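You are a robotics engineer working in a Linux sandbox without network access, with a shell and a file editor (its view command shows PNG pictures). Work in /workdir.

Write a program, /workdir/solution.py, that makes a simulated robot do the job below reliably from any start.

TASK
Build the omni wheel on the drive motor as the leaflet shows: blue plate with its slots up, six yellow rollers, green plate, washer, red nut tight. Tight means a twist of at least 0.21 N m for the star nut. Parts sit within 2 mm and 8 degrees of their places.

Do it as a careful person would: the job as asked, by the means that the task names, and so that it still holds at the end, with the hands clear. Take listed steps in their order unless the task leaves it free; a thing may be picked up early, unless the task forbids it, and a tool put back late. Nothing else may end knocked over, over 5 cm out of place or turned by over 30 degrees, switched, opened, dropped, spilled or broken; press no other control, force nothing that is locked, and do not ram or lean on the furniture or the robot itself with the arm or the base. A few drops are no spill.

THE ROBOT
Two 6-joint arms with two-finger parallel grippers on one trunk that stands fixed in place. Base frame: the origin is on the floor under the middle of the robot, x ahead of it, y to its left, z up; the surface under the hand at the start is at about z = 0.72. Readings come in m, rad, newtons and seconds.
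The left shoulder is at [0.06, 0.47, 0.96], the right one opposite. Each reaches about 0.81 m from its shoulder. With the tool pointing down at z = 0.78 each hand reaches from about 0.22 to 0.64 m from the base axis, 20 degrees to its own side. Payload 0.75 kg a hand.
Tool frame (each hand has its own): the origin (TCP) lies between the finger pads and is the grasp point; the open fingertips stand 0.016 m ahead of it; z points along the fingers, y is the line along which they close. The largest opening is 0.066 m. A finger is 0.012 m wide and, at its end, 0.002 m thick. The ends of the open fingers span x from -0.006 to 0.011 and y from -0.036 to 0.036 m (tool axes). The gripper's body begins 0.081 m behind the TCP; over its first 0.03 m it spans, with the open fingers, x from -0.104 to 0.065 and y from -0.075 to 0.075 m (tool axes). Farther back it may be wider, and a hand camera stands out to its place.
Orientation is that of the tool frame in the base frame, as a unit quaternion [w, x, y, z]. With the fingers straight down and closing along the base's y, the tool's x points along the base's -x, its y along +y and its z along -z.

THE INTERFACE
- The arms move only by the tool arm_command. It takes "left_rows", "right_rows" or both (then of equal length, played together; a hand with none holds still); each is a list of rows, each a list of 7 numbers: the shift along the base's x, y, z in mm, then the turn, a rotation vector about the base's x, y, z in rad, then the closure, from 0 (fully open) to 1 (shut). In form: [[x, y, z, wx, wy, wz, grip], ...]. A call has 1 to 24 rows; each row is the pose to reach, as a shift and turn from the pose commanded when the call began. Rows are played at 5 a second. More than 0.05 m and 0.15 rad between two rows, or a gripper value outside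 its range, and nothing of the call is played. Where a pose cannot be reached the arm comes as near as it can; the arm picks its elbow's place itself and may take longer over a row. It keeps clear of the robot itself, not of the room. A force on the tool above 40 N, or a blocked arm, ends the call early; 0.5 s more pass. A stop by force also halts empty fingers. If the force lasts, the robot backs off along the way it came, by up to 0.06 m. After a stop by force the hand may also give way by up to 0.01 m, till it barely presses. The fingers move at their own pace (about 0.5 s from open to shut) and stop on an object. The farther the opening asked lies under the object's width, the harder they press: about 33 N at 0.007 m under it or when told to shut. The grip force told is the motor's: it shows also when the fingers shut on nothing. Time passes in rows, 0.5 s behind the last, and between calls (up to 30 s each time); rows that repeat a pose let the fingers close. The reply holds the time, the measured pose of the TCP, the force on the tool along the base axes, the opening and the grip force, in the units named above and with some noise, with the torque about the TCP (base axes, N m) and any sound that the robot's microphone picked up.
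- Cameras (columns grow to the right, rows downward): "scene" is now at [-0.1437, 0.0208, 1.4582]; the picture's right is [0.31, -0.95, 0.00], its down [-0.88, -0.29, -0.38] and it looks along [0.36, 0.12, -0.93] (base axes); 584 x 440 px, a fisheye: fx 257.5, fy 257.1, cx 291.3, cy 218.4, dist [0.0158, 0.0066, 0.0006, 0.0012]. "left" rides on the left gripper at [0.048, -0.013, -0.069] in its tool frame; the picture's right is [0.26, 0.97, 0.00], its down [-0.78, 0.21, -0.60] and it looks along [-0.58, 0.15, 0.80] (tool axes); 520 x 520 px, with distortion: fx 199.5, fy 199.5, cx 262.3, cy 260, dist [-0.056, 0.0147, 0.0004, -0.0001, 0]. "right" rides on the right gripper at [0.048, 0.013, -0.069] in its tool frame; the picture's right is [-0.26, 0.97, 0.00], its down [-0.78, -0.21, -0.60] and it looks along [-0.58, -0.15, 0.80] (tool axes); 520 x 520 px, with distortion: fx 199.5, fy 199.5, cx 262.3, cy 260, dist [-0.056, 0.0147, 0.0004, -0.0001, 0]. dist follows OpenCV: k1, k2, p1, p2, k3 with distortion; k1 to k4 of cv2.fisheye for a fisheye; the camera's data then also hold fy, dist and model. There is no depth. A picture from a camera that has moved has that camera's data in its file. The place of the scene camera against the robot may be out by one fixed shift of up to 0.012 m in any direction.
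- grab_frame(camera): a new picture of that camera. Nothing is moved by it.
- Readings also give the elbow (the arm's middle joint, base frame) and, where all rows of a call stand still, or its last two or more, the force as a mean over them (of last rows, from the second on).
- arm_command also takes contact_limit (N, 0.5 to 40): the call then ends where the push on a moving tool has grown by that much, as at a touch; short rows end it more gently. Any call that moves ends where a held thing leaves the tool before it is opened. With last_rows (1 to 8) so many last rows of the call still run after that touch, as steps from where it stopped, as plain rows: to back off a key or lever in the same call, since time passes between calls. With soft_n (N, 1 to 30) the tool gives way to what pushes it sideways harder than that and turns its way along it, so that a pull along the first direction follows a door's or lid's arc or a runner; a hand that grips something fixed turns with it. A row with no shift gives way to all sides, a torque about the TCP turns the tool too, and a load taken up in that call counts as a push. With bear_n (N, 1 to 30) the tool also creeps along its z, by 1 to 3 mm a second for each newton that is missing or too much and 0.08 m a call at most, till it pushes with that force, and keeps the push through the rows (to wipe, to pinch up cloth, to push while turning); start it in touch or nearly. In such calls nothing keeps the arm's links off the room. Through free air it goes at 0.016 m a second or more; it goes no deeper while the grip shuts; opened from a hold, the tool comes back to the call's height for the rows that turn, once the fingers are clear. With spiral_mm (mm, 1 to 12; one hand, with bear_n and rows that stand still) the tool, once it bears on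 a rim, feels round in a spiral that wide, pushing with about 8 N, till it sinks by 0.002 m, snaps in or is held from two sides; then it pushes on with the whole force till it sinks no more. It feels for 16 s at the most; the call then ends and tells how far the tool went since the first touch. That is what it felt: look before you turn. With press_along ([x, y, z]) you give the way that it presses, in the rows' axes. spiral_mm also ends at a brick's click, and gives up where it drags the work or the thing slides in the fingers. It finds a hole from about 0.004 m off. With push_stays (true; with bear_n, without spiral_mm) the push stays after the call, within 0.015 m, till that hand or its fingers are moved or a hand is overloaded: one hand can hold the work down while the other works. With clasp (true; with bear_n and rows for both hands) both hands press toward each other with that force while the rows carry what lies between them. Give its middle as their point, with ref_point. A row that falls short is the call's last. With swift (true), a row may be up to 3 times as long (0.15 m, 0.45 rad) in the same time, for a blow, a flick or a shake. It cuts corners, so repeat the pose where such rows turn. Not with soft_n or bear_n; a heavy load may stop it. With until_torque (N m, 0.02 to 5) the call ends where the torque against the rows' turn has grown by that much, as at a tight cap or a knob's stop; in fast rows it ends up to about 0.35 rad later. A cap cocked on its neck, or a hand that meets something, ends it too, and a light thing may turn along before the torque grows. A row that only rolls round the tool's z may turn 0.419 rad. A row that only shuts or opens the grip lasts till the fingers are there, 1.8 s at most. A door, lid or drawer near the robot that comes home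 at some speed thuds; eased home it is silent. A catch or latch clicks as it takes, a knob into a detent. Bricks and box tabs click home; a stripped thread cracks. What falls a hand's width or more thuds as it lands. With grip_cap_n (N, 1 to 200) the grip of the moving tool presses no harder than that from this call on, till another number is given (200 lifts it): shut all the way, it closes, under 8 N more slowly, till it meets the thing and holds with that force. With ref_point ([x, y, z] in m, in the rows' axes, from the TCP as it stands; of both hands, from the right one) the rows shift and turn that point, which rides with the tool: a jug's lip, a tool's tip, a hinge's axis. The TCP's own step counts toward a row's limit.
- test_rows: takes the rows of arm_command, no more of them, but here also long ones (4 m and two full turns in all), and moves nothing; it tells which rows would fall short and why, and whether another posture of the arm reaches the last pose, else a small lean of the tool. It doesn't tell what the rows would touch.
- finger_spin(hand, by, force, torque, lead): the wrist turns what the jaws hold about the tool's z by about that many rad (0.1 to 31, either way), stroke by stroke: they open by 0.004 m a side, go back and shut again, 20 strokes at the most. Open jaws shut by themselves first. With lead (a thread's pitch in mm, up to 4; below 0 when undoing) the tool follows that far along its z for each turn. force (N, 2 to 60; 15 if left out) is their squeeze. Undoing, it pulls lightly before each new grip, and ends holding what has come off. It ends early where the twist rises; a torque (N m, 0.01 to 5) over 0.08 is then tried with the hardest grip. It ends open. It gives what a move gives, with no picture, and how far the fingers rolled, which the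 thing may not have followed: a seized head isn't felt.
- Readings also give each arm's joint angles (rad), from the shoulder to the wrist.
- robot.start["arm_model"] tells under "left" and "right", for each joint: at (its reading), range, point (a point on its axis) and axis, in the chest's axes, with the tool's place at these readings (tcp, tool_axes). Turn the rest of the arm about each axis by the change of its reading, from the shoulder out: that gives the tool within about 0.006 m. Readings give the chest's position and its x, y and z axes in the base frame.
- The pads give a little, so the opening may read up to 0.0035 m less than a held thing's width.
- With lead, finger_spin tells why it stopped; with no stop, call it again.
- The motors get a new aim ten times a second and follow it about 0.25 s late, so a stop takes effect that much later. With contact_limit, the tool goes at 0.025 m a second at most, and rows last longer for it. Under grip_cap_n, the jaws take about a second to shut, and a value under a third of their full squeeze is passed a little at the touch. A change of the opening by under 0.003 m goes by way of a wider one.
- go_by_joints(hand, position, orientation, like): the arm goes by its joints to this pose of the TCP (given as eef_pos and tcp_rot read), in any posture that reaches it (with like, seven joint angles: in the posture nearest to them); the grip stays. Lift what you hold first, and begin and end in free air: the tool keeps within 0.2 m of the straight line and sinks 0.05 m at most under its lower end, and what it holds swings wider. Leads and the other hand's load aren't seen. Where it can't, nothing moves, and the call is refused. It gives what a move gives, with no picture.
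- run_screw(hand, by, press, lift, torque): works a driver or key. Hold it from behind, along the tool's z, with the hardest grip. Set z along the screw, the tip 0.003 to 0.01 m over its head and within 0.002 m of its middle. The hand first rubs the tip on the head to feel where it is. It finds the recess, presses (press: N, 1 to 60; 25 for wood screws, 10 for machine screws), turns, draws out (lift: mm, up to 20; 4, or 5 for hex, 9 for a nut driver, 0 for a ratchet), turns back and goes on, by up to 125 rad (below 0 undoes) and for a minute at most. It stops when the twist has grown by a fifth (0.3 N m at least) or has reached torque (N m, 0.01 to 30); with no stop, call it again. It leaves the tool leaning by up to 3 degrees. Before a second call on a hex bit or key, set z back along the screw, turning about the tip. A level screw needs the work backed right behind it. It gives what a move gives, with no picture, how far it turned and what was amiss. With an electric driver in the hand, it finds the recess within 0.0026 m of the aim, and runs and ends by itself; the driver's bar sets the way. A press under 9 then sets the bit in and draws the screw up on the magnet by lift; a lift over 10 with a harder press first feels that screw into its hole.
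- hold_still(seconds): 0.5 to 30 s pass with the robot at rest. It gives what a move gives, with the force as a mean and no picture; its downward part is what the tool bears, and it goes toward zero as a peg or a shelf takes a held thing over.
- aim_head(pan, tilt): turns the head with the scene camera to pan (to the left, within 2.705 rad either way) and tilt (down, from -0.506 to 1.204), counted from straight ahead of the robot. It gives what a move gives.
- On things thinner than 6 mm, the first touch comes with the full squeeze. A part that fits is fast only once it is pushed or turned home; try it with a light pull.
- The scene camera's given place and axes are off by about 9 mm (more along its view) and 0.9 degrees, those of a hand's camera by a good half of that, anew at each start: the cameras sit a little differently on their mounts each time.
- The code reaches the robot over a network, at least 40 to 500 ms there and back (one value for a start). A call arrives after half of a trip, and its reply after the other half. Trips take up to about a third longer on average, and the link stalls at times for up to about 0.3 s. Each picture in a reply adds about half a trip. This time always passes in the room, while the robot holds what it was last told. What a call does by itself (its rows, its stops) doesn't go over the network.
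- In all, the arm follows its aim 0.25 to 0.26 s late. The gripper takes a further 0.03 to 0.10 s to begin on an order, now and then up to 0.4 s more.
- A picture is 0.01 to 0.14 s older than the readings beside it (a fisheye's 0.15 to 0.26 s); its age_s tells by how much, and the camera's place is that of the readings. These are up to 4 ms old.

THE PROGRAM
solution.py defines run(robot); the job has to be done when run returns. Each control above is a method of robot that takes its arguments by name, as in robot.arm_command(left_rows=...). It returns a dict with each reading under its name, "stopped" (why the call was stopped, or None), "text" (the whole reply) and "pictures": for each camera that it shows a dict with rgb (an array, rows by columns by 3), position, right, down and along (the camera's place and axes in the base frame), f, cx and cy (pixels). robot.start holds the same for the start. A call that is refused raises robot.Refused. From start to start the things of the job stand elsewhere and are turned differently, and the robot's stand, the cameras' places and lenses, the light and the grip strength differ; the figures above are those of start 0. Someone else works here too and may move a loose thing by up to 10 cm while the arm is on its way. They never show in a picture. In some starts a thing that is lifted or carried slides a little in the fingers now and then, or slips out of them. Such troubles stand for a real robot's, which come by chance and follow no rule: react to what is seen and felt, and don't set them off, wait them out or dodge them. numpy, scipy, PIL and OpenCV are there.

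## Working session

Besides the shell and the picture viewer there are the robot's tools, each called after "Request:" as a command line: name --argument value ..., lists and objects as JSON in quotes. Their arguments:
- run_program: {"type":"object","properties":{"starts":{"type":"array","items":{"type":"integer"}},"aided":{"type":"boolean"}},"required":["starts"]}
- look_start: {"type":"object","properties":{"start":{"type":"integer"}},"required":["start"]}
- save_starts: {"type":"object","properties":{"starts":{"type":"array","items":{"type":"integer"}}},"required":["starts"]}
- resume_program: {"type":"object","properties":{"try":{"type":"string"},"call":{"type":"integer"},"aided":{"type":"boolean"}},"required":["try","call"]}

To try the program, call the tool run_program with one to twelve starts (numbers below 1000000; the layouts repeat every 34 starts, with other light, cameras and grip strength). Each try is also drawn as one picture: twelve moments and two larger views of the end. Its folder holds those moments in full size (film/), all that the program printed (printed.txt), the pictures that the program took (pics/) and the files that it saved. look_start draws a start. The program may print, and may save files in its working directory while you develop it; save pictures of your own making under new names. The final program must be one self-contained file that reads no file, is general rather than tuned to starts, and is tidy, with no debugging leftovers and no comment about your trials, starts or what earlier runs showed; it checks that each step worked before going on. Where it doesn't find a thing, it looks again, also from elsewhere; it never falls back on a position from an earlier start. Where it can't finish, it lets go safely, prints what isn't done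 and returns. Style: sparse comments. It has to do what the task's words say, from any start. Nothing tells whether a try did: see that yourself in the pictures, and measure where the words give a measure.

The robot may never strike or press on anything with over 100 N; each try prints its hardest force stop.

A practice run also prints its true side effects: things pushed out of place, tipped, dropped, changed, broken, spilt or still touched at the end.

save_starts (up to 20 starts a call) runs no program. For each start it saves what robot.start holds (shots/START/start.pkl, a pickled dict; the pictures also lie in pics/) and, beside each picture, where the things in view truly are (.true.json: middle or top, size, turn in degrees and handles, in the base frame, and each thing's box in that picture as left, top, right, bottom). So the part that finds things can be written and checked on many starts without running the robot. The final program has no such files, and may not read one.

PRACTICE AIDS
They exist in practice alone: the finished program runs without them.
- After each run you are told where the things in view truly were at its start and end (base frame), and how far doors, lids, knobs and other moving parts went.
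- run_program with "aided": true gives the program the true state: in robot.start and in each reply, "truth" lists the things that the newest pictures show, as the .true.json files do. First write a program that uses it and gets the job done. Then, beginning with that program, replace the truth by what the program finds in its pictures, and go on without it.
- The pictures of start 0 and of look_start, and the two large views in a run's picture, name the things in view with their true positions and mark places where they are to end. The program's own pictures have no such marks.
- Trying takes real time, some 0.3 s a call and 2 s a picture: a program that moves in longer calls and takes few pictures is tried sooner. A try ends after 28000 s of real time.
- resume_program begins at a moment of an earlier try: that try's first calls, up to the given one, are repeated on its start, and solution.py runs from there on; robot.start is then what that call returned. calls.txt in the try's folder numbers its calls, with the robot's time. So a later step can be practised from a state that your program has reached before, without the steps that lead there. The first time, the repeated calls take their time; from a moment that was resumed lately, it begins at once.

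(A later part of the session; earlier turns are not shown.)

```bash
cd /workdir && cat src/a_head.py src/b_view.py src/c_shape.py src/d_fit.py
```

```text
"""Builds the omni wheel on the drive motor: blue plate, six rollers, green plate, washer, nut."""
import copy

import cv2
import numpy as np
from scipy import ndimage
from scipy.optimize import linear_sum_assignment
from scipy.spatial import ConvexHull
from scipy.spatial.transform import Rotation

MM = 1e-3
DEG = np.pi / 180
SIXTH = np.pi / 3
UP = np.array([0.0, 0.0, 1.0])
HANDS = ("left", "right")
TABLE = 0.72


# ---------------------------------------------------------------- rigid motions

def rot(v):
    return Rotation.from_rotvec(v).as_matrix()


def rotvec(R):
    return Rotation.from_matrix(R).as_rotvec()


def rz(a):
    c, s = np.cos(a), np.sin(a)
    return np.array([[c, -s, 0], [s, c, 0], [0, 0, 1.0]])


def pose(p=(0, 0, 0), R=None):
    T = np.eye(4)
    T[:3, 3] = p
    if R is not None:
        T[:3, :3] = R
    return T


def inv(T):
    return pose(-T[:3, :3].T @ T[:3, 3], T[:3, :3].T)


def apply(T, X):
    return np.asarray(X) @ T[:3, :3].T + T[:3, 3]


def shifted(T, d):
    return pose(T[:3, 3] + d, T[:3, :3])


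def unit(v):
    return v / np.maximum(np.linalg.norm(v, axis=-1, keepdims=True), 1e-12)


def wrap(a, period=2 * np.pi):
    return (a + period / 2) % period - period / 2


def heading(v):
    return np.arctan2(v[1], v[0])


def flat(a):
    return np.array([np.cos(a), np.sin(a), 0.0])


def gap(A, B):
    """Shift and turn that lead from pose A to pose B."""
    return np.r_[B[:3, 3] - A[:3, 3], rotvec(B[:3, :3] @ A[:3, :3].T)]


def nudged(T, d):
    return pose(T[:3, 3] + d[:3], rot(d[3:]) @ T[:3, :3])


def turn_between(a, b):
    axis = np.cross(a, b)
    return rot(unit(axis) * np.arctan2(np.linalg.norm(axis), a @ b))


# ---------------------------------------------------------------- pictures

# Hue and its half width in degrees, and the saturation at which a pixel begins to count and counts in full.
HUES = {"blue": (216, 18, 0.22, 0.38), "green": (142, 26, 0.15, 0.30),
        "red": (350, 22, 0.20, 0.38), "yellow": (51, 20, 0.42, 0.58)}


class View:
    """One picture with its lens; T is the camera's pose."""

    def __init__(self, pic):
        self.rgb = np.asarray(pic["rgb"], np.float32)
        u, _, v = np.linalg.svd(np.array([pic["right"], pic["down"], pic["along"]], float).T)
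        self.T = pose(pic["position"], u @ v)
        self.f = np.array([pic["f"], pic.get("fy", pic["f"])])
        self.c = np.array([pic["cx"], pic["cy"]])
        self.k = np.r_[pic.get("dist", []), np.zeros(5)]
        self.fisheye = pic.get("model") == "fisheye"
        self.size = np.array(self.rgb.shape[1::-1])
        self.maps = {}

    def _bend(self, r2):
        k = self.k
        if self.fisheye:
            return 1 + r2 * (k[0] + r2 * (k[1] + r2 * (k[2] + r2 * k[3])))
        return 1 + r2 * (k[0] + r2 * (k[1] + r2 * k[4]))

    def _skew(self, a):
        x, y, k = a[..., 0], a[..., 1], self.k
        r2 = x * x + y * y
        return np.stack([2 * k[2] * x * y + k[3] * (r2 + 2 * x * x),
                         k[2] * (r2 + 2 * y * y) + 2 * k[3] * x * y], -1)

    def project(self, X):
        """Pixels of points given in the camera's frame."""
        if self.fisheye:
            r = np.maximum(np.hypot(X[..., 0], X[..., 1]), 1e-9)
            t = np.arctan2(r, X[..., 2])
            a = X[..., :2] * (t * self._bend(t * t) / r)[..., None]
        else:
            a = np.clip(X[..., :2] / np.maximum(X[..., 2:], 1e-4), -4, 4)
            a = a * self._bend((a * a).sum(-1))[..., None] + self._skew(a)
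        return a * self.f + self.c

    def rays(self, uv):
        d = (np.asarray(uv, float) - self.c) / self.f
        a = d
        for _ in range(12):
            a = (d if self.fisheye else d - self._skew(a)) / self._bend((a * a).sum(-1))[..., None]
        if self.fisheye:
            t = np.maximum(np.linalg.norm(a, axis=-1, keepdims=True), 1e-9)
            return np.concatenate([a * np.sin(t) / t, np.cos(t)], -1)
        return unit(np.concatenate([a, np.ones_like(a[..., :1])], -1))

    def pixels(self, X):
        return self.project(apply(inv(self.T), X))

    def on_level(self, uv, z):
        r = self.rays(uv) @ self.T[:3, :3].T
        return self.T[:3, 3] + r * ((z - self.T[2, 3]) / np.minimum(r[..., 2], -1e-3))[..., None]

    def inside(self, uv, margin=3):
        return ((uv > margin) & (uv < self.size - 1 - margin)).all(-1)

    def sample(self, image, uv):
        shape = uv.shape[:-1]
        if uv.size == 0:
            return np.zeros(shape + image.shape[2:], np.float32)
        m = uv.reshape(shape[0], -1, 2).astype(np.float32)
        out = cv2.remap(image, m, None, cv2.INTER_LINEAR, borderMode=cv2.BORDER_REPLICATE)
        return out.reshape(shape + image.shape[2:])

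    def colour(self, name):
        """How much each pixel looks like the plastic of that colour, 0 to 1."""
        if name not in self.maps:
            rgb = cv2.GaussianBlur(self.balanced(), (0, 0), 0.6)
            middle, width, pale, full = HUES[name]
            off = wrap(cv2.cvtColor(rgb, cv2.COLOR_RGB2HSV)[..., 0] - middle, 360)
            strength = (rgb.max(-1) - rgb.min(-1)) / (rgb.max(-1) + 12)
            if name == "yellow":
                # Wood is more orange and paler.
                strength = strength + 0.012 * np.minimum(off + 11, 15)
            self.maps[name] = (ramp(np.abs(off), width + 8, width) * ramp(strength, pale, full)).astype(np.float32)
        return self.maps[name]

    def slopes(self):
        """Gradients of the brightness, relative to it."""
        if "slopes" not in self.maps:
            grey = cv2.GaussianBlur(np.log(self.rgb.mean(-1) + 30), (0, 0), 0.9)
            self.maps["slopes"] = np.dstack(np.gradient(grey)[::-1])
        return self.maps["slopes"]

    def balanced(self):
        """The picture with the colour cast taken out, going by its greyish parts."""
        if "balanced" not in self.maps:
            px = self.rgb[::4, ::4].reshape(-1, 3)
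            top, low = px.max(1), px.min(1)
            grey = px[(top > 50) & (top < 245) & (top - low < 0.33 * top)]
            cast = np.median(grey / grey.mean(1, keepdims=True), 0) if len(grey) > 200 else np.ones(3)
            self.maps["balanced"] = self.rgb / cast.astype(np.float32)
        return self.maps["balanced"]


def ramp(v, zero, one):
    return np.clip((v - zero) / (one - zero), 0, 1)


# ---------------------------------------------------------------- shapes

class Shape:
    """A union of convex pieces, with points strewn along their edges.

    keep picks the points that are fit to measure by; creases says whether edges within the outline show."""

    def __init__(self, pieces, spacing=0.8 * MM, keep=None, creases=False):
        planes, self.starts, self.creases, rows = [], [], creases, []
        for corners in pieces:
            hull = ConvexHull(corners)
            self.starts.append(sum(map(len, planes)))
            planes.append(hull.equations[np.unique(hull.equations.round(6), axis=0, return_index=True)[1]])
            for i, (tri, near) in enumerate(zip(hull.simplices, hull.neighbors)):
                for k, j in enumerate(near):
                    n1, n2 = hull.equations[i, :3], hull.equations[j, :3]
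                    if j < i or n1 @ n2 > 1 - 1e-7:
                        continue
                    a, b = corners[np.delete(tri, k)]
                    length = np.linalg.norm(b - a)
                    count = max(1, round(length / spacing))
                    for s in (np.arange(count) + 0.5) / count:
                        rows.append(np.r_[a + s * (b - a), (b - a) / length, n1, n2, length / count])
        self.planes = np.vstack(planes).astype(np.float32)
        rows = np.array(rows)
        for a, b in ((1, 1), (1, -0.3), (-0.3, 1)):
            rows = rows[self.depth(rows[:, :3] + 0.1 * MM * (a * rows[:, 6:9] + b * rows[:, 9:12])) > 0.005 * MM]
        rows = rows[keep(*rows[:, :3].T / MM)] if keep else rows
        self.points, self.tangents, self.n1, self.n2 = (rows[:, i:i + 3] for i in (0, 3, 6, 9))
        self.lengths = rows[:, 12]
        self.size = np.linalg.norm(np.vstack(pieces), axis=1).max()

    def depth(self, X):
        """Roughly how far points lie outside the shape."""
        d = X @ self.planes[:, :3].T + self.planes[:, 3]
        return np.maximum.reduceat(d, self.starts, axis=1).min(1)

    def reach(self, eye, directions):
        """Length of each ray up to the shape, infinite where it misses."""
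        slope = directions.astype(np.float32) @ self.planes[:, :3].T
        slope[slope == 0] = 1e-12
        t = -(self.planes[:, :3] @ eye + self.planes[:, 3]).astype(np.float32) / slope
        enter = np.maximum.reduceat(np.where(slope < 0, t, 0), self.starts, axis=1)
        leave = np.minimum.reduceat(np.where(slope > 0, t, np.inf), self.starts, axis=1)
        return np.where(enter < leave, enter, np.inf).min(1)

    def reach_from_camera(self, T, rays):
        return self.reach(inv(T)[:3, 3], rays @ T[:3, :3])


def prism(outline, z0, z1):
    outline = np.asarray(outline, float)
    return np.vstack([np.c_[outline, np.full(len(outline), z)] for z in (z0, z1)]) * MM


def box(low, high):
    return prism([(x, y) for x in (low[0], high[0]) for y in (low[1], high[1])], low[2], high[2])


def ring(radius, n, phase=0.0):
    a = phase + 2 * np.pi * np.arange(n) / n
    return radius * np.c_[np.cos(a), np.sin(a)]


def square(half):
    return ring(half * np.sqrt(2), 4, np.pi / 4)


def hexagon(apothem, phase=0.0):
    return ring(apothem / np.cos(SIXTH / 2), 6, phase)


def lathe(profile, n=32):
    """A convex body of revolution from (radius, height) pairs in mm."""
    return np.vstack([np.c_[ring(r, n), np.full(n, z)] for r, z in profile]) * MM


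def sixfold(pieces):
    return [p @ rz(k * SIXTH).T for k in range(6) for p in pieces]


def hex_sector(inner, outer, z0, z1):
    t = np.tan(SIXTH / 2)
    return prism([(inner, -inner * t), (inner, inner * t), (outer, outer * t), (outer, -outer * t)], z0, z1)


def post(core, half, rim, z0, z1):
    """The wedge between two roller pockets."""
    first = np.arcsin(half / rim)
    arc = [rim * flat(a)[:2] for a in np.linspace(first, SIXTH - first, 5)]
    foot = np.array([core, half, 0])
    return prism(arc + [foot[:2], (rz(SIXTH) @ (foot * [1, -1, 1]))[:2]], z0, z1)


# ---------------------------------------------------------------- fitting shapes to pictures

def outline(view, shape, T, others=(), clear=2.5):
    """Visible edge points of a shape at pose T in the camera's frame.

    Gives their indices, pixels and outward normals in the picture. The others are shapes with
    their poses, which hide it where they are in front, or anywhere if they look the same."""
    eye = inv(T)[:3, 3]
    sight = shape.points - eye
    f1, f2 = (sight * shape.n1).sum(1) < 0, (sight * shape.n2).sum(1) < 0
    wanted = f1 != f2
    if shape.creases:
        wanted |= f1 & f2 & ((shape.n1 * shape.n2).sum(1) < 0.8)
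    idx = np.flatnonzero(wanted)
    X = apply(T, shape.points[idx])
    uv = view.project(X)
    along = view.project(X + 0.1 * MM * shape.tangents[idx] @ T[:3, :3].T) - uv
    normal = unit(along[:, ::-1] * [1, -1])
    side = view.project(X + 0.1 * MM * (shape.n1[idx] + shape.n2[idx]) @ T[:3, :3].T) - uv
    normal *= np.where((normal * side).sum(1) < 0, -1, 1)[:, None]
    ok = view.inside(uv, 5) & (X[:, 2] > 0.01) & (np.linalg.norm(along, axis=1) > 0.02 * view.f[0] * MM / X[:, 2])
    idx, X, uv, normal = idx[ok], X[ok], uv[ok], normal[ok]
    if len(idx) == 0:
        return idx, uv, normal
    far = np.linalg.norm(X, axis=1)
    if shape.creases:
        ok = shape.reach_from_camera(T, view.rays(uv + 0.3 * normal)) > far - 1.0 * MM
    else:
        ok = np.ones(len(idx), bool)
        for d in (0.3, clear):
            ok[ok] = np.isinf(shape.reach_from_camera(T, view.rays(uv[ok] + d * normal[ok])))
    for other, where in others:
        for d in (-clear, clear):
            ok[ok] = other.reach_from_camera(where, view.rays(uv[ok] + d * normal[ok])) > far[ok] + (other is shape)
    return idx[ok], uv[ok], normal[ok]


def colour_edges(view, colour, uv, normal, span):
    """Offsets along the normals to where the colour ends, and how sure each is."""
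    steps = np.arange(-span - 2, span + 2.01, 0.5)
    v = view.sample(view.colour(colour), uv[:, None] + steps[:, None] * normal[:, None])
    drop = (v[:, :-8] + v[:, 2:-6] - v[:, 6:-2] - v[:, 8:]) / 2
    steps = steps[4:-4]
    best = np.argmax(drop * np.exp(-0.5 * (steps / (1.2 * span)) ** 2), 1)
    sure = drop[np.arange(len(uv)), best]
    offset = steps[best]
    fine = np.arange(-2.5, 2.51, 0.5)
    for _ in range(2):
        c = view.sample(view.rgb, uv[:, None] + (offset[:, None] + fine)[..., None] * normal[:, None])
        inner, outer = c[:, :2].mean(1), c[:, -2:].mean(1)
        across = inner - outer
        share = ((c - outer[:, None]) * across[:, None]).sum(-1) / ((across * across).sum(-1)[:, None] + 1)
        offset = offset + np.clip(np.clip(share, 0, 1).sum(1) * 0.5 - 2.75, -1.2, 1.2)
    return offset, ramp(sure, 0.2, 0.5)


def plain_edges(view, uv, normal, span):
    """The same for any edge, whatever its colours."""
    steps = np.arange(-span - 1.5, span + 1.51, 0.5)
    along = normal[:, None, ::-1] * [1, -1]
    at = uv[:, None] + steps[:, None] * normal[:, None]
    c = sum(view.sample(view.rgb, at + s * along) for s in (-1, 0, 1)) / 3
    rise = np.linalg.norm(c[:, 4:] - c[:, :-4], axis=-1) / ((c[:, 4:] + c[:, :-4]).mean(-1) + 60)
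    steps = steps[2:-2]
    peak = (rise[:, 1:-1] >= rise[:, :-2]) & (rise[:, 1:-1] >= rise[:, 2:])
    worth = np.minimum(rise[:, 1:-1], 0.25) * peak * np.exp(-0.5 * (steps[1:-1] / (0.6 * span)) ** 2)
    best, row = np.argmax(worth, 1) + 1, np.arange(len(uv))
    a, b, c = rise[row, best - 1], rise[row, best], rise[row, best + 1]
    offset = steps[best] + 0.5 * np.clip((a - c) / (2 * (a - 2 * b + c) - 1e-9), -0.5, 0.5)
    return offset, ramp(b, 0.03, 0.12) * (worth.max(1) > 0)


def slide_outline(view, shape, T, colour, others, radius):
    """Slides the outline over the picture; gives the best match's score and pose."""
    _, uv, normal = outline(view, shape, T, others)
    if len(uv) < 12:
        return 0.0, T
    picked = np.linspace(0, len(uv) - 1, min(len(uv), 160)).astype(int)
    radius = int(np.ceil(radius))
    image = view.colour(colour)[..., None] if colour else view.slopes()
    image = np.pad(image, ((radius, radius), (radius, radius), (0, 0)), mode="edge")

    def window(at):
        u, v = np.round(at).astype(int)
        return image[v:v + 2 * radius + 1, u:u + 2 * radius + 1]

    if colour:
        score = sum(window(p - 1.5 * n) - window(p + 1.5 * n) for p, n in zip(uv[picked], normal[picked]))[..., 0]
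    else:
        score = sum(np.clip((np.abs(window(p) @ n) - np.abs(window(p) @ [n[1], -n[0]])) / 0.05, -0.5, 1)
                    for p, n in zip(uv[picked], normal[picked]))
    best = np.array(np.unravel_index(np.argmax(score), score.shape))[::-1] - radius
    middle = uv.mean(0)
    R = turn_between(*view.rays(np.array([middle, middle + best])))
    pivot = view.rays(middle) * np.linalg.norm(apply(T, shape.points.mean(0)))
    return score.max() / len(picked), shifted(T, R @ pivot - pivot)


def shift_dark_shape(view, shape, T):
    """Shifts a dark shape in space till it is darker just inside its outline than just outside."""
    idx, _, normal = outline(view, shape, T)
    idx, normal = idx[::2], normal[::2]
    light = cv2.GaussianBlur(np.log(view.rgb.mean(-1) + 10), (0, 0), 1.0)
    for step, count in ((2 * MM, 8), (0.6 * MM, 3)):
        shifts = (np.mgrid[(slice(-count, count + 1),) * 3].reshape(3, -1).T * step)[:, None]
        uv = view.project(apply(T, shape.points[idx]) + shifts)
        rise = view.sample(light, uv + 2500 * step * normal) - view.sample(light, uv - 2500 * step * normal)
        T = shifted(T, shifts[np.clip(rise, -0.4, 0.4).mean(1).argmax(), 0])
    return T


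class Fit:
    """A shape's pose in the camera's frame, with what the picture tells about it.

    share is the part of the outline that was found, count its length in steps of four pixels."""

    def __init__(self, T, info, share, count):
        self.T, self.info, self.share, self.count = T, info, share, count


def fit_shape(view, shape, T, colour=None, others=(), prior=None, spans=(8, 5, 3, 2, 2)):
    """Moves the pose T till the shape's edges lie on the picture's.

    prior is (pose, 6x6 information) for shifts and turns about the shape's origin."""
    T0, firm = prior if prior else (T, np.diag([1 / 0.05 ** 2] * 3 + [1 / 0.5 ** 2] * 3))
    for span in spans:
        idx, uv, normal = outline(view, shape, T, others)
        if len(idx) < 12:
            return Fit(T, np.zeros((6, 6)), 0.0, 0.0)
        offset, sure = colour_edges(view, colour, uv, normal, span) if colour else plain_edges(view, uv, normal, span)
        goal = uv + offset[:, None] * normal
        # Neighbouring pixels tell much the same, so a point counts by the length that it stands for.
        X = apply(T, shape.points[idx])
        ends = view.project(X + shape.lengths[idx, None] * shape.tangents[idx] @ T[:3, :3].T)
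        weight = np.minimum(np.linalg.norm(ends - uv, axis=1), 4) / 4
        for _ in range(3):
            X = apply(T, shape.points[idx])
            at = view.project(X)
            slope = np.stack([((view.project(X + 1e-5 * e) - at) * normal).sum(1) for e in np.eye(3)], 1) / 1e-5
            J = np.c_[slope, np.cross(X - T[:3, 3], slope)]
            miss = ((goal - at) * normal).sum(1)
            scale = 0.25 * span
            w = weight * sure / (1 + (miss / scale) ** 2) ** 2 / max(scale, 0.5) ** 2
            info = J.T @ (J * w[:, None])
            T = nudged(T, np.linalg.solve(info + firm, J.T @ (w * miss) + firm @ gap(T, T0)))
    count = (weight * (np.abs(miss) < 1.0) * (sure > 0.3)).sum()
    return Fit(T, info, count / weight.sum(), count)
```

```bash
cd /workdir && cat src/e_arm.py src/f_parts.py
```

```text
# ---------------------------------------------------------------- arms

def rx(a):
    c, s = np.cos(a), np.sin(a)
    return np.array([[1.0, 0, 0], [0, c, -s], [0, s, c]])


def ry(a):
    c, s = np.cos(a), np.sin(a)
    return np.array([[c, 0, s], [0, 1.0, 0], [-s, 0, c]])


DOWN = np.diag([-1.0, 1.0, -1.0])
AHEAD = ry(np.pi / 2)


def facing(yaw, lean=0.0, side=0.0):
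    """Fingers down, the camera looking along yaw; lean tips them that way, side to the left of it."""
    return rz(yaw) @ ry(-lean) @ rx(side) @ DOWN


class Chain:
    """Kinematics of one arm. The angles are signed as for the right arm."""

    def __init__(self, model, chest):
        points = np.array(model["point"])
        self.shoulder = points[1] + chest
        upper = points[3] - points[1]
        self.upper = np.linalg.norm(upper)
        self.fore = np.linalg.norm(points[5] - points[3])
        self.hand = np.linalg.norm(model["tcp"] - points[5])
        self.crook = np.arcsin(upper @ np.cross(model["axis"][1], UP) / self.upper) - model["at"][1]
        mirror = np.sign(model["axis"][0][2])
        self.signs = np.array([mirror, 1, 1, mirror, 1, mirror])
        self.limits = np.array(model["range"])[[0, 1, 3, 4, 5, 6]]
        self.offset, self.stand = np.zeros(6), np.eye(3)

    def frames(self, q):
        """The tool's pose, and each joint's axis and a point on it."""
        q = q + self.offset
        A = self.stand @ rz(q[0])
        elbow = self.shoulder + self.upper * (A @ ry(q[1] + self.crook))[:, 2]
        B = A @ ry(q[1] + q[2] - np.pi / 2)
        wrist = elbow + self.fore * B[:, 0]
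        C = B @ rx(q[3]) @ ry(q[4])
        T = pose(wrist + self.hand * C[:, 0], C @ rx(q[5]) @ AHEAD)
        return (T, np.array([A[:, 2], A[:, 1], A[:, 1], B[:, 0], C[:, 1], C[:, 0]]),
                np.array([self.shoulder, self.shoulder, elbow, wrist, wrist, wrist]))

    def fk(self, q):
        return self.frames(q)[0]

    def jacobian(self, q):
        T, axes, points = self.frames(q)
        return np.c_[np.cross(axes, T[:3, 3] - points), axes].T

    def sag(self, q):
        """How far gravity pulls each joint from its aim."""
        T, axes, points = self.frames(q)
        weight = points[3] + np.array([[0], [0.25], [0.25], [1], [1], [0]]) * (T[:3, 3] - points[3])
        return (np.cross(weight - points, -UP) * axes).sum(1) * [0, 0.040, 0.030, 0.06, 0.022, 0]

    def ik(self, T):
        """Joint angles for a pose, elbow up and wrist bent down; None beyond the reach."""
        w = (T[:3, 3] - self.hand * T[:3, 2] - self.shoulder) @ self.stand
        far = np.linalg.norm(w)
        bend = (far ** 2 - self.upper ** 2 - self.fore ** 2) / (2 * self.upper * self.fore)
        if abs(bend) > 1:
            return None
        bend = np.arccos(bend)
        q0 = heading(w)
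        q1 = (np.arctan2(np.hypot(w[0], w[1]), w[2]) - self.crook
              - np.arctan2(self.fore * np.sin(bend), self.upper + self.fore * np.cos(bend)))
        q2 = bend + self.crook
        M = (self.stand @ rz(q0) @ ry(q1 + q2 - np.pi / 2)).T @ T[:3, :3] @ AHEAD.T
        return np.array([q0, q1, q2, np.arctan2(M[1, 0], -M[2, 0]), np.arccos(np.clip(M[0, 0], -1, 1)),
                         np.arctan2(M[0, 1], M[0, 2])]) - self.offset

    def ease(self, q):
        """Room in rad to the nearest limit, stretched elbow or straight wrist."""
        if q is None:
            return -1.0
        return min((q - self.limits[:, 0]).min(), (self.limits[:, 1] - q).min(), q[2] - self.crook - 0.2, q[4] - 0.2)


class Interrupted(Exception):
    """A move ended early."""


class Arm:
    """Moves one arm to a fraction of a millimetre by leading each joint through its friction.

    A joint sticks while its aim is within some play around it; the middle and the
    half width of that play are learnt from the moves."""

    WIDE = 0.066
    PLAY = np.array([4, 10.5, 8, 3, 1.5, 3]) * 1e-3

    def __init__(self, robot, name):
        self.robot, self.name = robot, name
        self.chain = Chain(robot.start["arm_model"][name], np.array(robot.start["chest position"]))
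        self.play = np.r_[np.zeros(6), self.PLAY]
        self.doubt = np.diag(np.r_[np.full(6, 0.003), 0.3 * self.PLAY] ** 2)
        self.closure = 0.0
        self.read(robot.start)
        self.sent = self.q.copy()
        self.mount = inv(self.chain.fk(self.q)) @ View(robot.start["pictures"][name]).T
        self.true = copy.deepcopy(self.chain)
        self.held = self.grip = None

    def read(self, reply):
        q = np.array(reply[self.name + "_joint angles"])[[0, 1, 3, 4, 5, 6]] * self.chain.signs
        told = pose(reply[self.name + "_eef_pos"], Rotation.from_quat(np.roll(reply[self.name + "_tcp_rot"], -1)).as_matrix())
        trust = np.array([12, 12, 12, 1.5, 1.5, 1.5])
        J = trust[:, None] * self.chain.jacobian(q)
        self.q = q + np.linalg.solve(J.T @ J + np.eye(6), J.T @ (trust * gap(self.chain.fk(q), told)))
        self.opening = reply[self.name + "_opening"]
        self.squeeze = reply[self.name + "_grip_force"]
        self.reply = reply

    def tool(self):
        return self.true.fk(self.q)

    def middle(self, q):
        return self.play[:6] - self.chain.sag(q)

    def send(self, aims, closure=None, **options):
        """Plays joint aims as rows."""
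        self.closure = self.closure if closure is None else closure
        poses = [self.chain.fk(self.sent)]
        for T in map(self.chain.fk, aims):
            d = gap(poses[-1], T)
            n = 1 + int(max(np.linalg.norm(d[:3]) / 0.048, np.linalg.norm(d[3:]) / 0.145))
            poses += [nudged(poses[-1], d * (i + 1) / n) for i in range(n)]
        for i in range(0, len(poses) - 1, 24):
            rows = np.array([gap(poses[i], T) for T in poses[i + 1:i + 25]])
            self.play_rows(rows, **options)
        self.sent = np.array(aims[-1])

    def play_rows(self, rows, **options):
        rows = np.round(rows * [1e3, 1e3, 1e3, 1, 1, 1], 7)
        rows = np.c_[rows, np.full(len(rows), self.closure)]
        self.read(self.robot.arm_command(**{self.name + "_rows": rows.tolist()}, **options))
        if rows[:, 3:6].any():
            # The tool's commanded turn is met only to a few thousandths of a radian, anew each time.
            spread = 0.003 * np.linalg.pinv(self.chain.jacobian(self.q), 0.01)[:, 3:]
            self.doubt[:6, :6] += spread @ spread.T
        if self.reply["stopped"]:
            self.sent = self.q.copy()
            self.doubt[:6, :6] += np.diag(self.PLAY ** 2)
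            raise Interrupted(self.reply["stopped"])

    def jump(self, T):
        """Goes to a pose by the robot's own joint move, which also pins down the commanded pose."""
        x, y, z, w = Rotation.from_matrix(T[:3, :3]).as_quat().tolist()
        self.read(self.robot.go_by_joints(hand=self.name, position=T[:3, 3].tolist(), orientation=[w, x, y, z]))
        self.sent = self.chain.ik(T)

    def learn(self, before, way):
        """Takes in where the joints came to rest, having last been led this way."""
        travel = np.abs(self.q - before)
        drift = 0.0002 + 0.004 * min(travel.max(), 0.5)
        self.doubt += drift ** 2 * np.diag(np.r_[0.3, 1, 1, 0.3, 0.3, 0.3, np.full(6, 0.05)])
        for j in range(6):
            slack = self.sent[j] - self.q[j] - self.middle(self.q)[j]
            if abs(slack) > self.play[6 + j]:
                side = np.sign(slack)
            elif way[j] and ((self.q[j] - before[j]) * way[j] > 0.0015 or travel[j] > 0.03):
                side = way[j]
            else:
                continue
            h = np.eye(12)[j] + side * np.eye(12)[6 + j]
            gain = self.doubt @ h / (h @ self.doubt @ h + 0.0005 ** 2)
            self.play += gain * (slack - side * self.play[6 + j])
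            self.play[6:] = np.clip(self.play[6:], 0.3 * self.PLAY, 2.5 * self.PLAY)
            self.doubt -= np.outer(gain, h @ self.doubt)

    def follow(self, path, free=True, closure=None, **options):
        """Takes the joints through these angles; free says that nothing is touched on the way."""
        before, last, way, aims = self.q, self.q, np.zeros(6), []
        for q in path:
            way = np.where(np.abs(q - last) > 2e-4, np.sign(q - last), way)
            if not aims:
                aims.append(last + self.middle(last) + self.play[6:] * way)
            aims.append(q + self.middle(q) + self.play[6:] * way)
            last = q
        self.send(aims + aims[-1:], closure, **options)
        if free:
            self.learn(before, way)

    def inch(self, q, pace=0.004, free=True):
        """A short move to the tool's place at q, if it can be done without commanding a turn."""
        J = self.chain.jacobian(self.q)
        step = (self.chain.fk(q) - self.chain.fk(self.q))[:3, 3]
        per_shift = np.linalg.inv(self.chain.jacobian(self.sent))[:, :3]
        slack, half = self.sent - self.q - self.middle(self.q), self.play[6:]
        slack = np.clip(slack, -half - 0.0005, half + 0.0005) if free else slack

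        def moved(shift):
            pull = slack + per_shift @ shift
            return pull - np.clip(pull, -half, half)

        shift = step
        for _ in range(150):
            shift = shift + 0.5 * (step - J[:3] @ moved(shift))
        ways = np.array([J[:3] @ moved(s * shift) for s in np.linspace(0.1, 1, 10)])
        astray = np.linalg.norm(ways - np.clip(ways @ unit(step), 0, None)[:, None] * unit(step), axis=1).max()
        turn = np.linalg.norm(J[3:] @ (self.q + moved(shift) - q))
        n = 1 + int(np.linalg.norm(step) / pace)
        goal = self.chain.ik(shifted(self.chain.fk(self.sent), shift))
        if astray > 0.4 * MM or turn > 0.012 or np.linalg.norm(ways[-1] - step) > 0.05 * MM or goal is None:
            return self.follow(np.linspace(self.q, q, n + 1)[1:], free)
        before, way = self.q, np.sign(moved(shift))
        self.play_rows(np.outer(np.minimum(np.arange(1, n + 2) / n, 1), np.r_[shift, 0, 0, 0]))
        self.sent = goal
        if free:
            self.learn(before, way)

    def angles(self, T):
        q = self.true.ik(T)
        if self.chain.ease(q) < -0.1:
            raise Interrupted("out of reach")
        return q

    def glide(self, T, pace=0.012, free=True):
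        """Takes the tool straight to its true pose T."""
        now = self.tool()
        d = gap(now, T)
        n = 1 + int(max(np.linalg.norm(d[:3]) / pace, np.linalg.norm(d[3:]) / 0.06))
        self.follow([self.angles(nudged(now, d * (i + 1) / n)) for i in range(n)], free)

    def trim(self, T, within=0.3 * MM):
        for _ in range(4):
            d = gap(self.tool() @ pose(TIP), T @ pose(TIP))
            if np.linalg.norm(d[:3]) < within and np.linalg.norm(d[3:]) < 0.012:
                return
            self.inch(self.angles(T))

    def divide(self, a, b, step):
        """Joint angles from a to b, a row apart."""
        poses = [self.chain.fk(q) for q in np.linspace(a, b, 9)]
        rate = max(max(np.linalg.norm(d[:3]) / step, np.linalg.norm(d[3:]) / 0.12)
                   for d in map(gap, poses, poses[1:]))
        return list(np.linspace(a, b, 2 + int(8 * rate))[1:])

    def jaws(self, width, **options):
        closure = float(np.clip(1 - width / self.WIDE, 0, 1))
        if closure != self.closure:
            self.closure = closure
            self.play_rows(np.zeros((2, 6)), **options)


# ---------------------------------------------------------------- the parts (sizes in mm)

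# The middle of the fingers' end edges in the tool's frame, and half their length.
TIP, TIP_HALF = np.array([3.6, 0, 16.16]) * MM, 4.85 * MM
LEANS = np.array([-15, 0, 8, 16, 23, 29, 35, 40]) * DEG


def finger_section(h):
    """Corners of a finger h mm above its end; y counts outward from where it grips."""
    return [[x, y, 16.16 - h] for x in (-1.24 - 0.363 * h, 8.43 + 0.198 * h) for y in (0.1 * h, 1.62 + 0.451 * h)]


def finger_pieces():
    base = [[x, y, z] for x, z in ((-20, -72), (20, -72), (-26, -55), (27.5, -55), (27.5, -48), (19.5, -38), (-21, -38))
            for y in (0.1 * (16 - z), 28)]
    return [np.array(finger_section(0) + finger_section(66)) * MM, np.array(base) * MM]


def fingers(opening):
    one = [piece + [0, opening / 2, 0] for piece in finger_pieces()]
    return Shape(one + [piece * [1, -1, 1] for piece in one], 1.2 * MM, lambda x, y, z: z > np.where(x > 0, -8, -33))


class Grip:
    """A way to hold a part; T is the tool's pose in the part's frame.

    The fingers reach down from the height top to low, and their ends lie by ahead beyond the part's middle.
    A grip that isn't final only serves to bring the part nearer."""

    def __init__(self, yaw, lean, ahead, top, low, width, opening, final=True):
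        R = facing(yaw, lean)
        tip = rz(yaw) @ [ahead * MM, 0, low * MM + TIP_HALF * abs(np.sin(lean))]
        self.T = pose(tip - R @ TIP, R)
        self.depth, self.width, self.opening, self.final = (top - low) * MM, width * MM, opening * MM, final


class Kind:
    """A kind of part. Its origin lies `rest` above what it stands on; it looks the same every `period`."""

    def __init__(self, name, colour, pieces, rest, radius, height, period, grips=(), spacing=0.8, keep=None):
        self.name, self.colour, self.period, self.grips = name, colour, period, grips
        self.shape = Shape(pieces, spacing * MM, keep, colour is None)
        self.rest, self.radius, self.height = rest * MM, radius * MM, height * MM
        self.twins = [pose(R=rz(a)) for a in np.arange(0, 6.28, period or 15 * DEG)]
        self.turns = np.arange(0, period - 0.01, period / 12) if period else np.zeros(1)


def motor_pieces():
    shaft = np.vstack([prism(hexagon(5.95), 80.15, 104), prism(hexagon(5), 104.9, 104.9)])
    bolts = [prism(ring(3.87, 12) + at, 6.45, 10.9) for at in square(41.4)]
    return [prism(square(50), 0, 6.3), prism(square(1) * [25.7, 25.2], 6.45, 28.5),
            lathe([(17.1, 28.5), (17.1, 42)]), lathe([(18.4, 42), (18.4, 67.9)]), lathe([(13.9, 75.1), (13.9, 80)]),
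            shaft, lathe([(3.8, 104.9), (3.8, 123.8), (2.8, 124.8)], 16)] + bolts


def nut_pieces():
    a = np.linspace(-0.5, 0.5, 11) * SIXTH
    side, top = (np.vstack([(r + 1.5 * np.cos(6 * a))[:, None] * np.c_[np.cos(a), np.sin(a)], [0, 0]])
                 for r in (14.8, 13.8))
    return sixfold([np.vstack([prism(side, 14.8, 24), prism(top, 25, 25)])]) + [lathe([(9.8, 0), (9.8, 15.8)], 24)]


def washer_pieces():
    inner, outer = ring(4.6, 24), ring(12.5, 24)
    return [prism([inner[k - 1], inner[k], outer[k - 1], outer[k]], 0, 5) for k in range(24)]


MOTOR = Kind("motor", None, motor_pieces(), 0, 70, 125, None, spacing=1.2)
BLUE = Kind("blue plate", "blue", sixfold([hex_sector(6.6, 22.56, -8.85, 0), post(22.56, 11.9, 42.5, -8.85, 0)]),
            8.85, 42.5, 9, SIXTH, [Grip(90 * DEG, a, 5.5 * np.tan(a), 0, -7.3, 45.1, 56) for a in LEANS])
GREEN = Kind("green plate", "green", [prism(hexagon(22.69, SIXTH / 2), 0, 3.5), lathe([(12.2, 0), (12.2, 16)], 24)]
             + sixfold([post(22.69, 11.8, 42.5, 0, 3.5)]), 0, 42.5, 16, SIXTH,
             [Grip(yaw * DEG, a, 4 * np.tan(a), 16, 6, 24.4, 36) for a in LEANS for yaw in (0, 20, 40)])
ROLLER = Kind("roller", "yellow", [lathe([(10.5 - 2.3 * s * s, 11.18 * s) for s in np.linspace(-1, 1, 9)])
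                                   @ ry(np.pi / 2).T], 10.5, 15.5, 21, np.pi,
              [Grip(90 * DEG, 0, 0, 10.5, 3.3, 22.4, 30)] + [Grip(0, a, 5 * np.tan(a), 10.5, -4, 21, 31, False) for a in LEANS[1::2]])
ROLLER.twins = [T @ pose(R=rx(a)) for T in ROLLER.twins for a in np.arange(0, 6.28, 7.5 * DEG)]
WASHER = Kind("washer", None, washer_pieces(), 0, 12.5, 5, None,
              [Grip(0, a, np.clip(8 * a, -1.8, 1.8), 5, 0.7, 25, 35) for a in LEANS], keep=lambda x, y, z: z > 4.9)
NUT = Kind("nut", "red", nut_pieces(), 0, 16.3, 25, SIXTH, [Grip(0, a, 5 * np.tan(a), 25, 15, 27.5, 41) for a in LEANS])

COLLAR_TOP, HEX_TOP, SHAFT_TOP = 80 * MM, 105 * MM, 125 * MM
POCKET, AXLE_DEPTH = 34 * MM, 2.5 * MM
```

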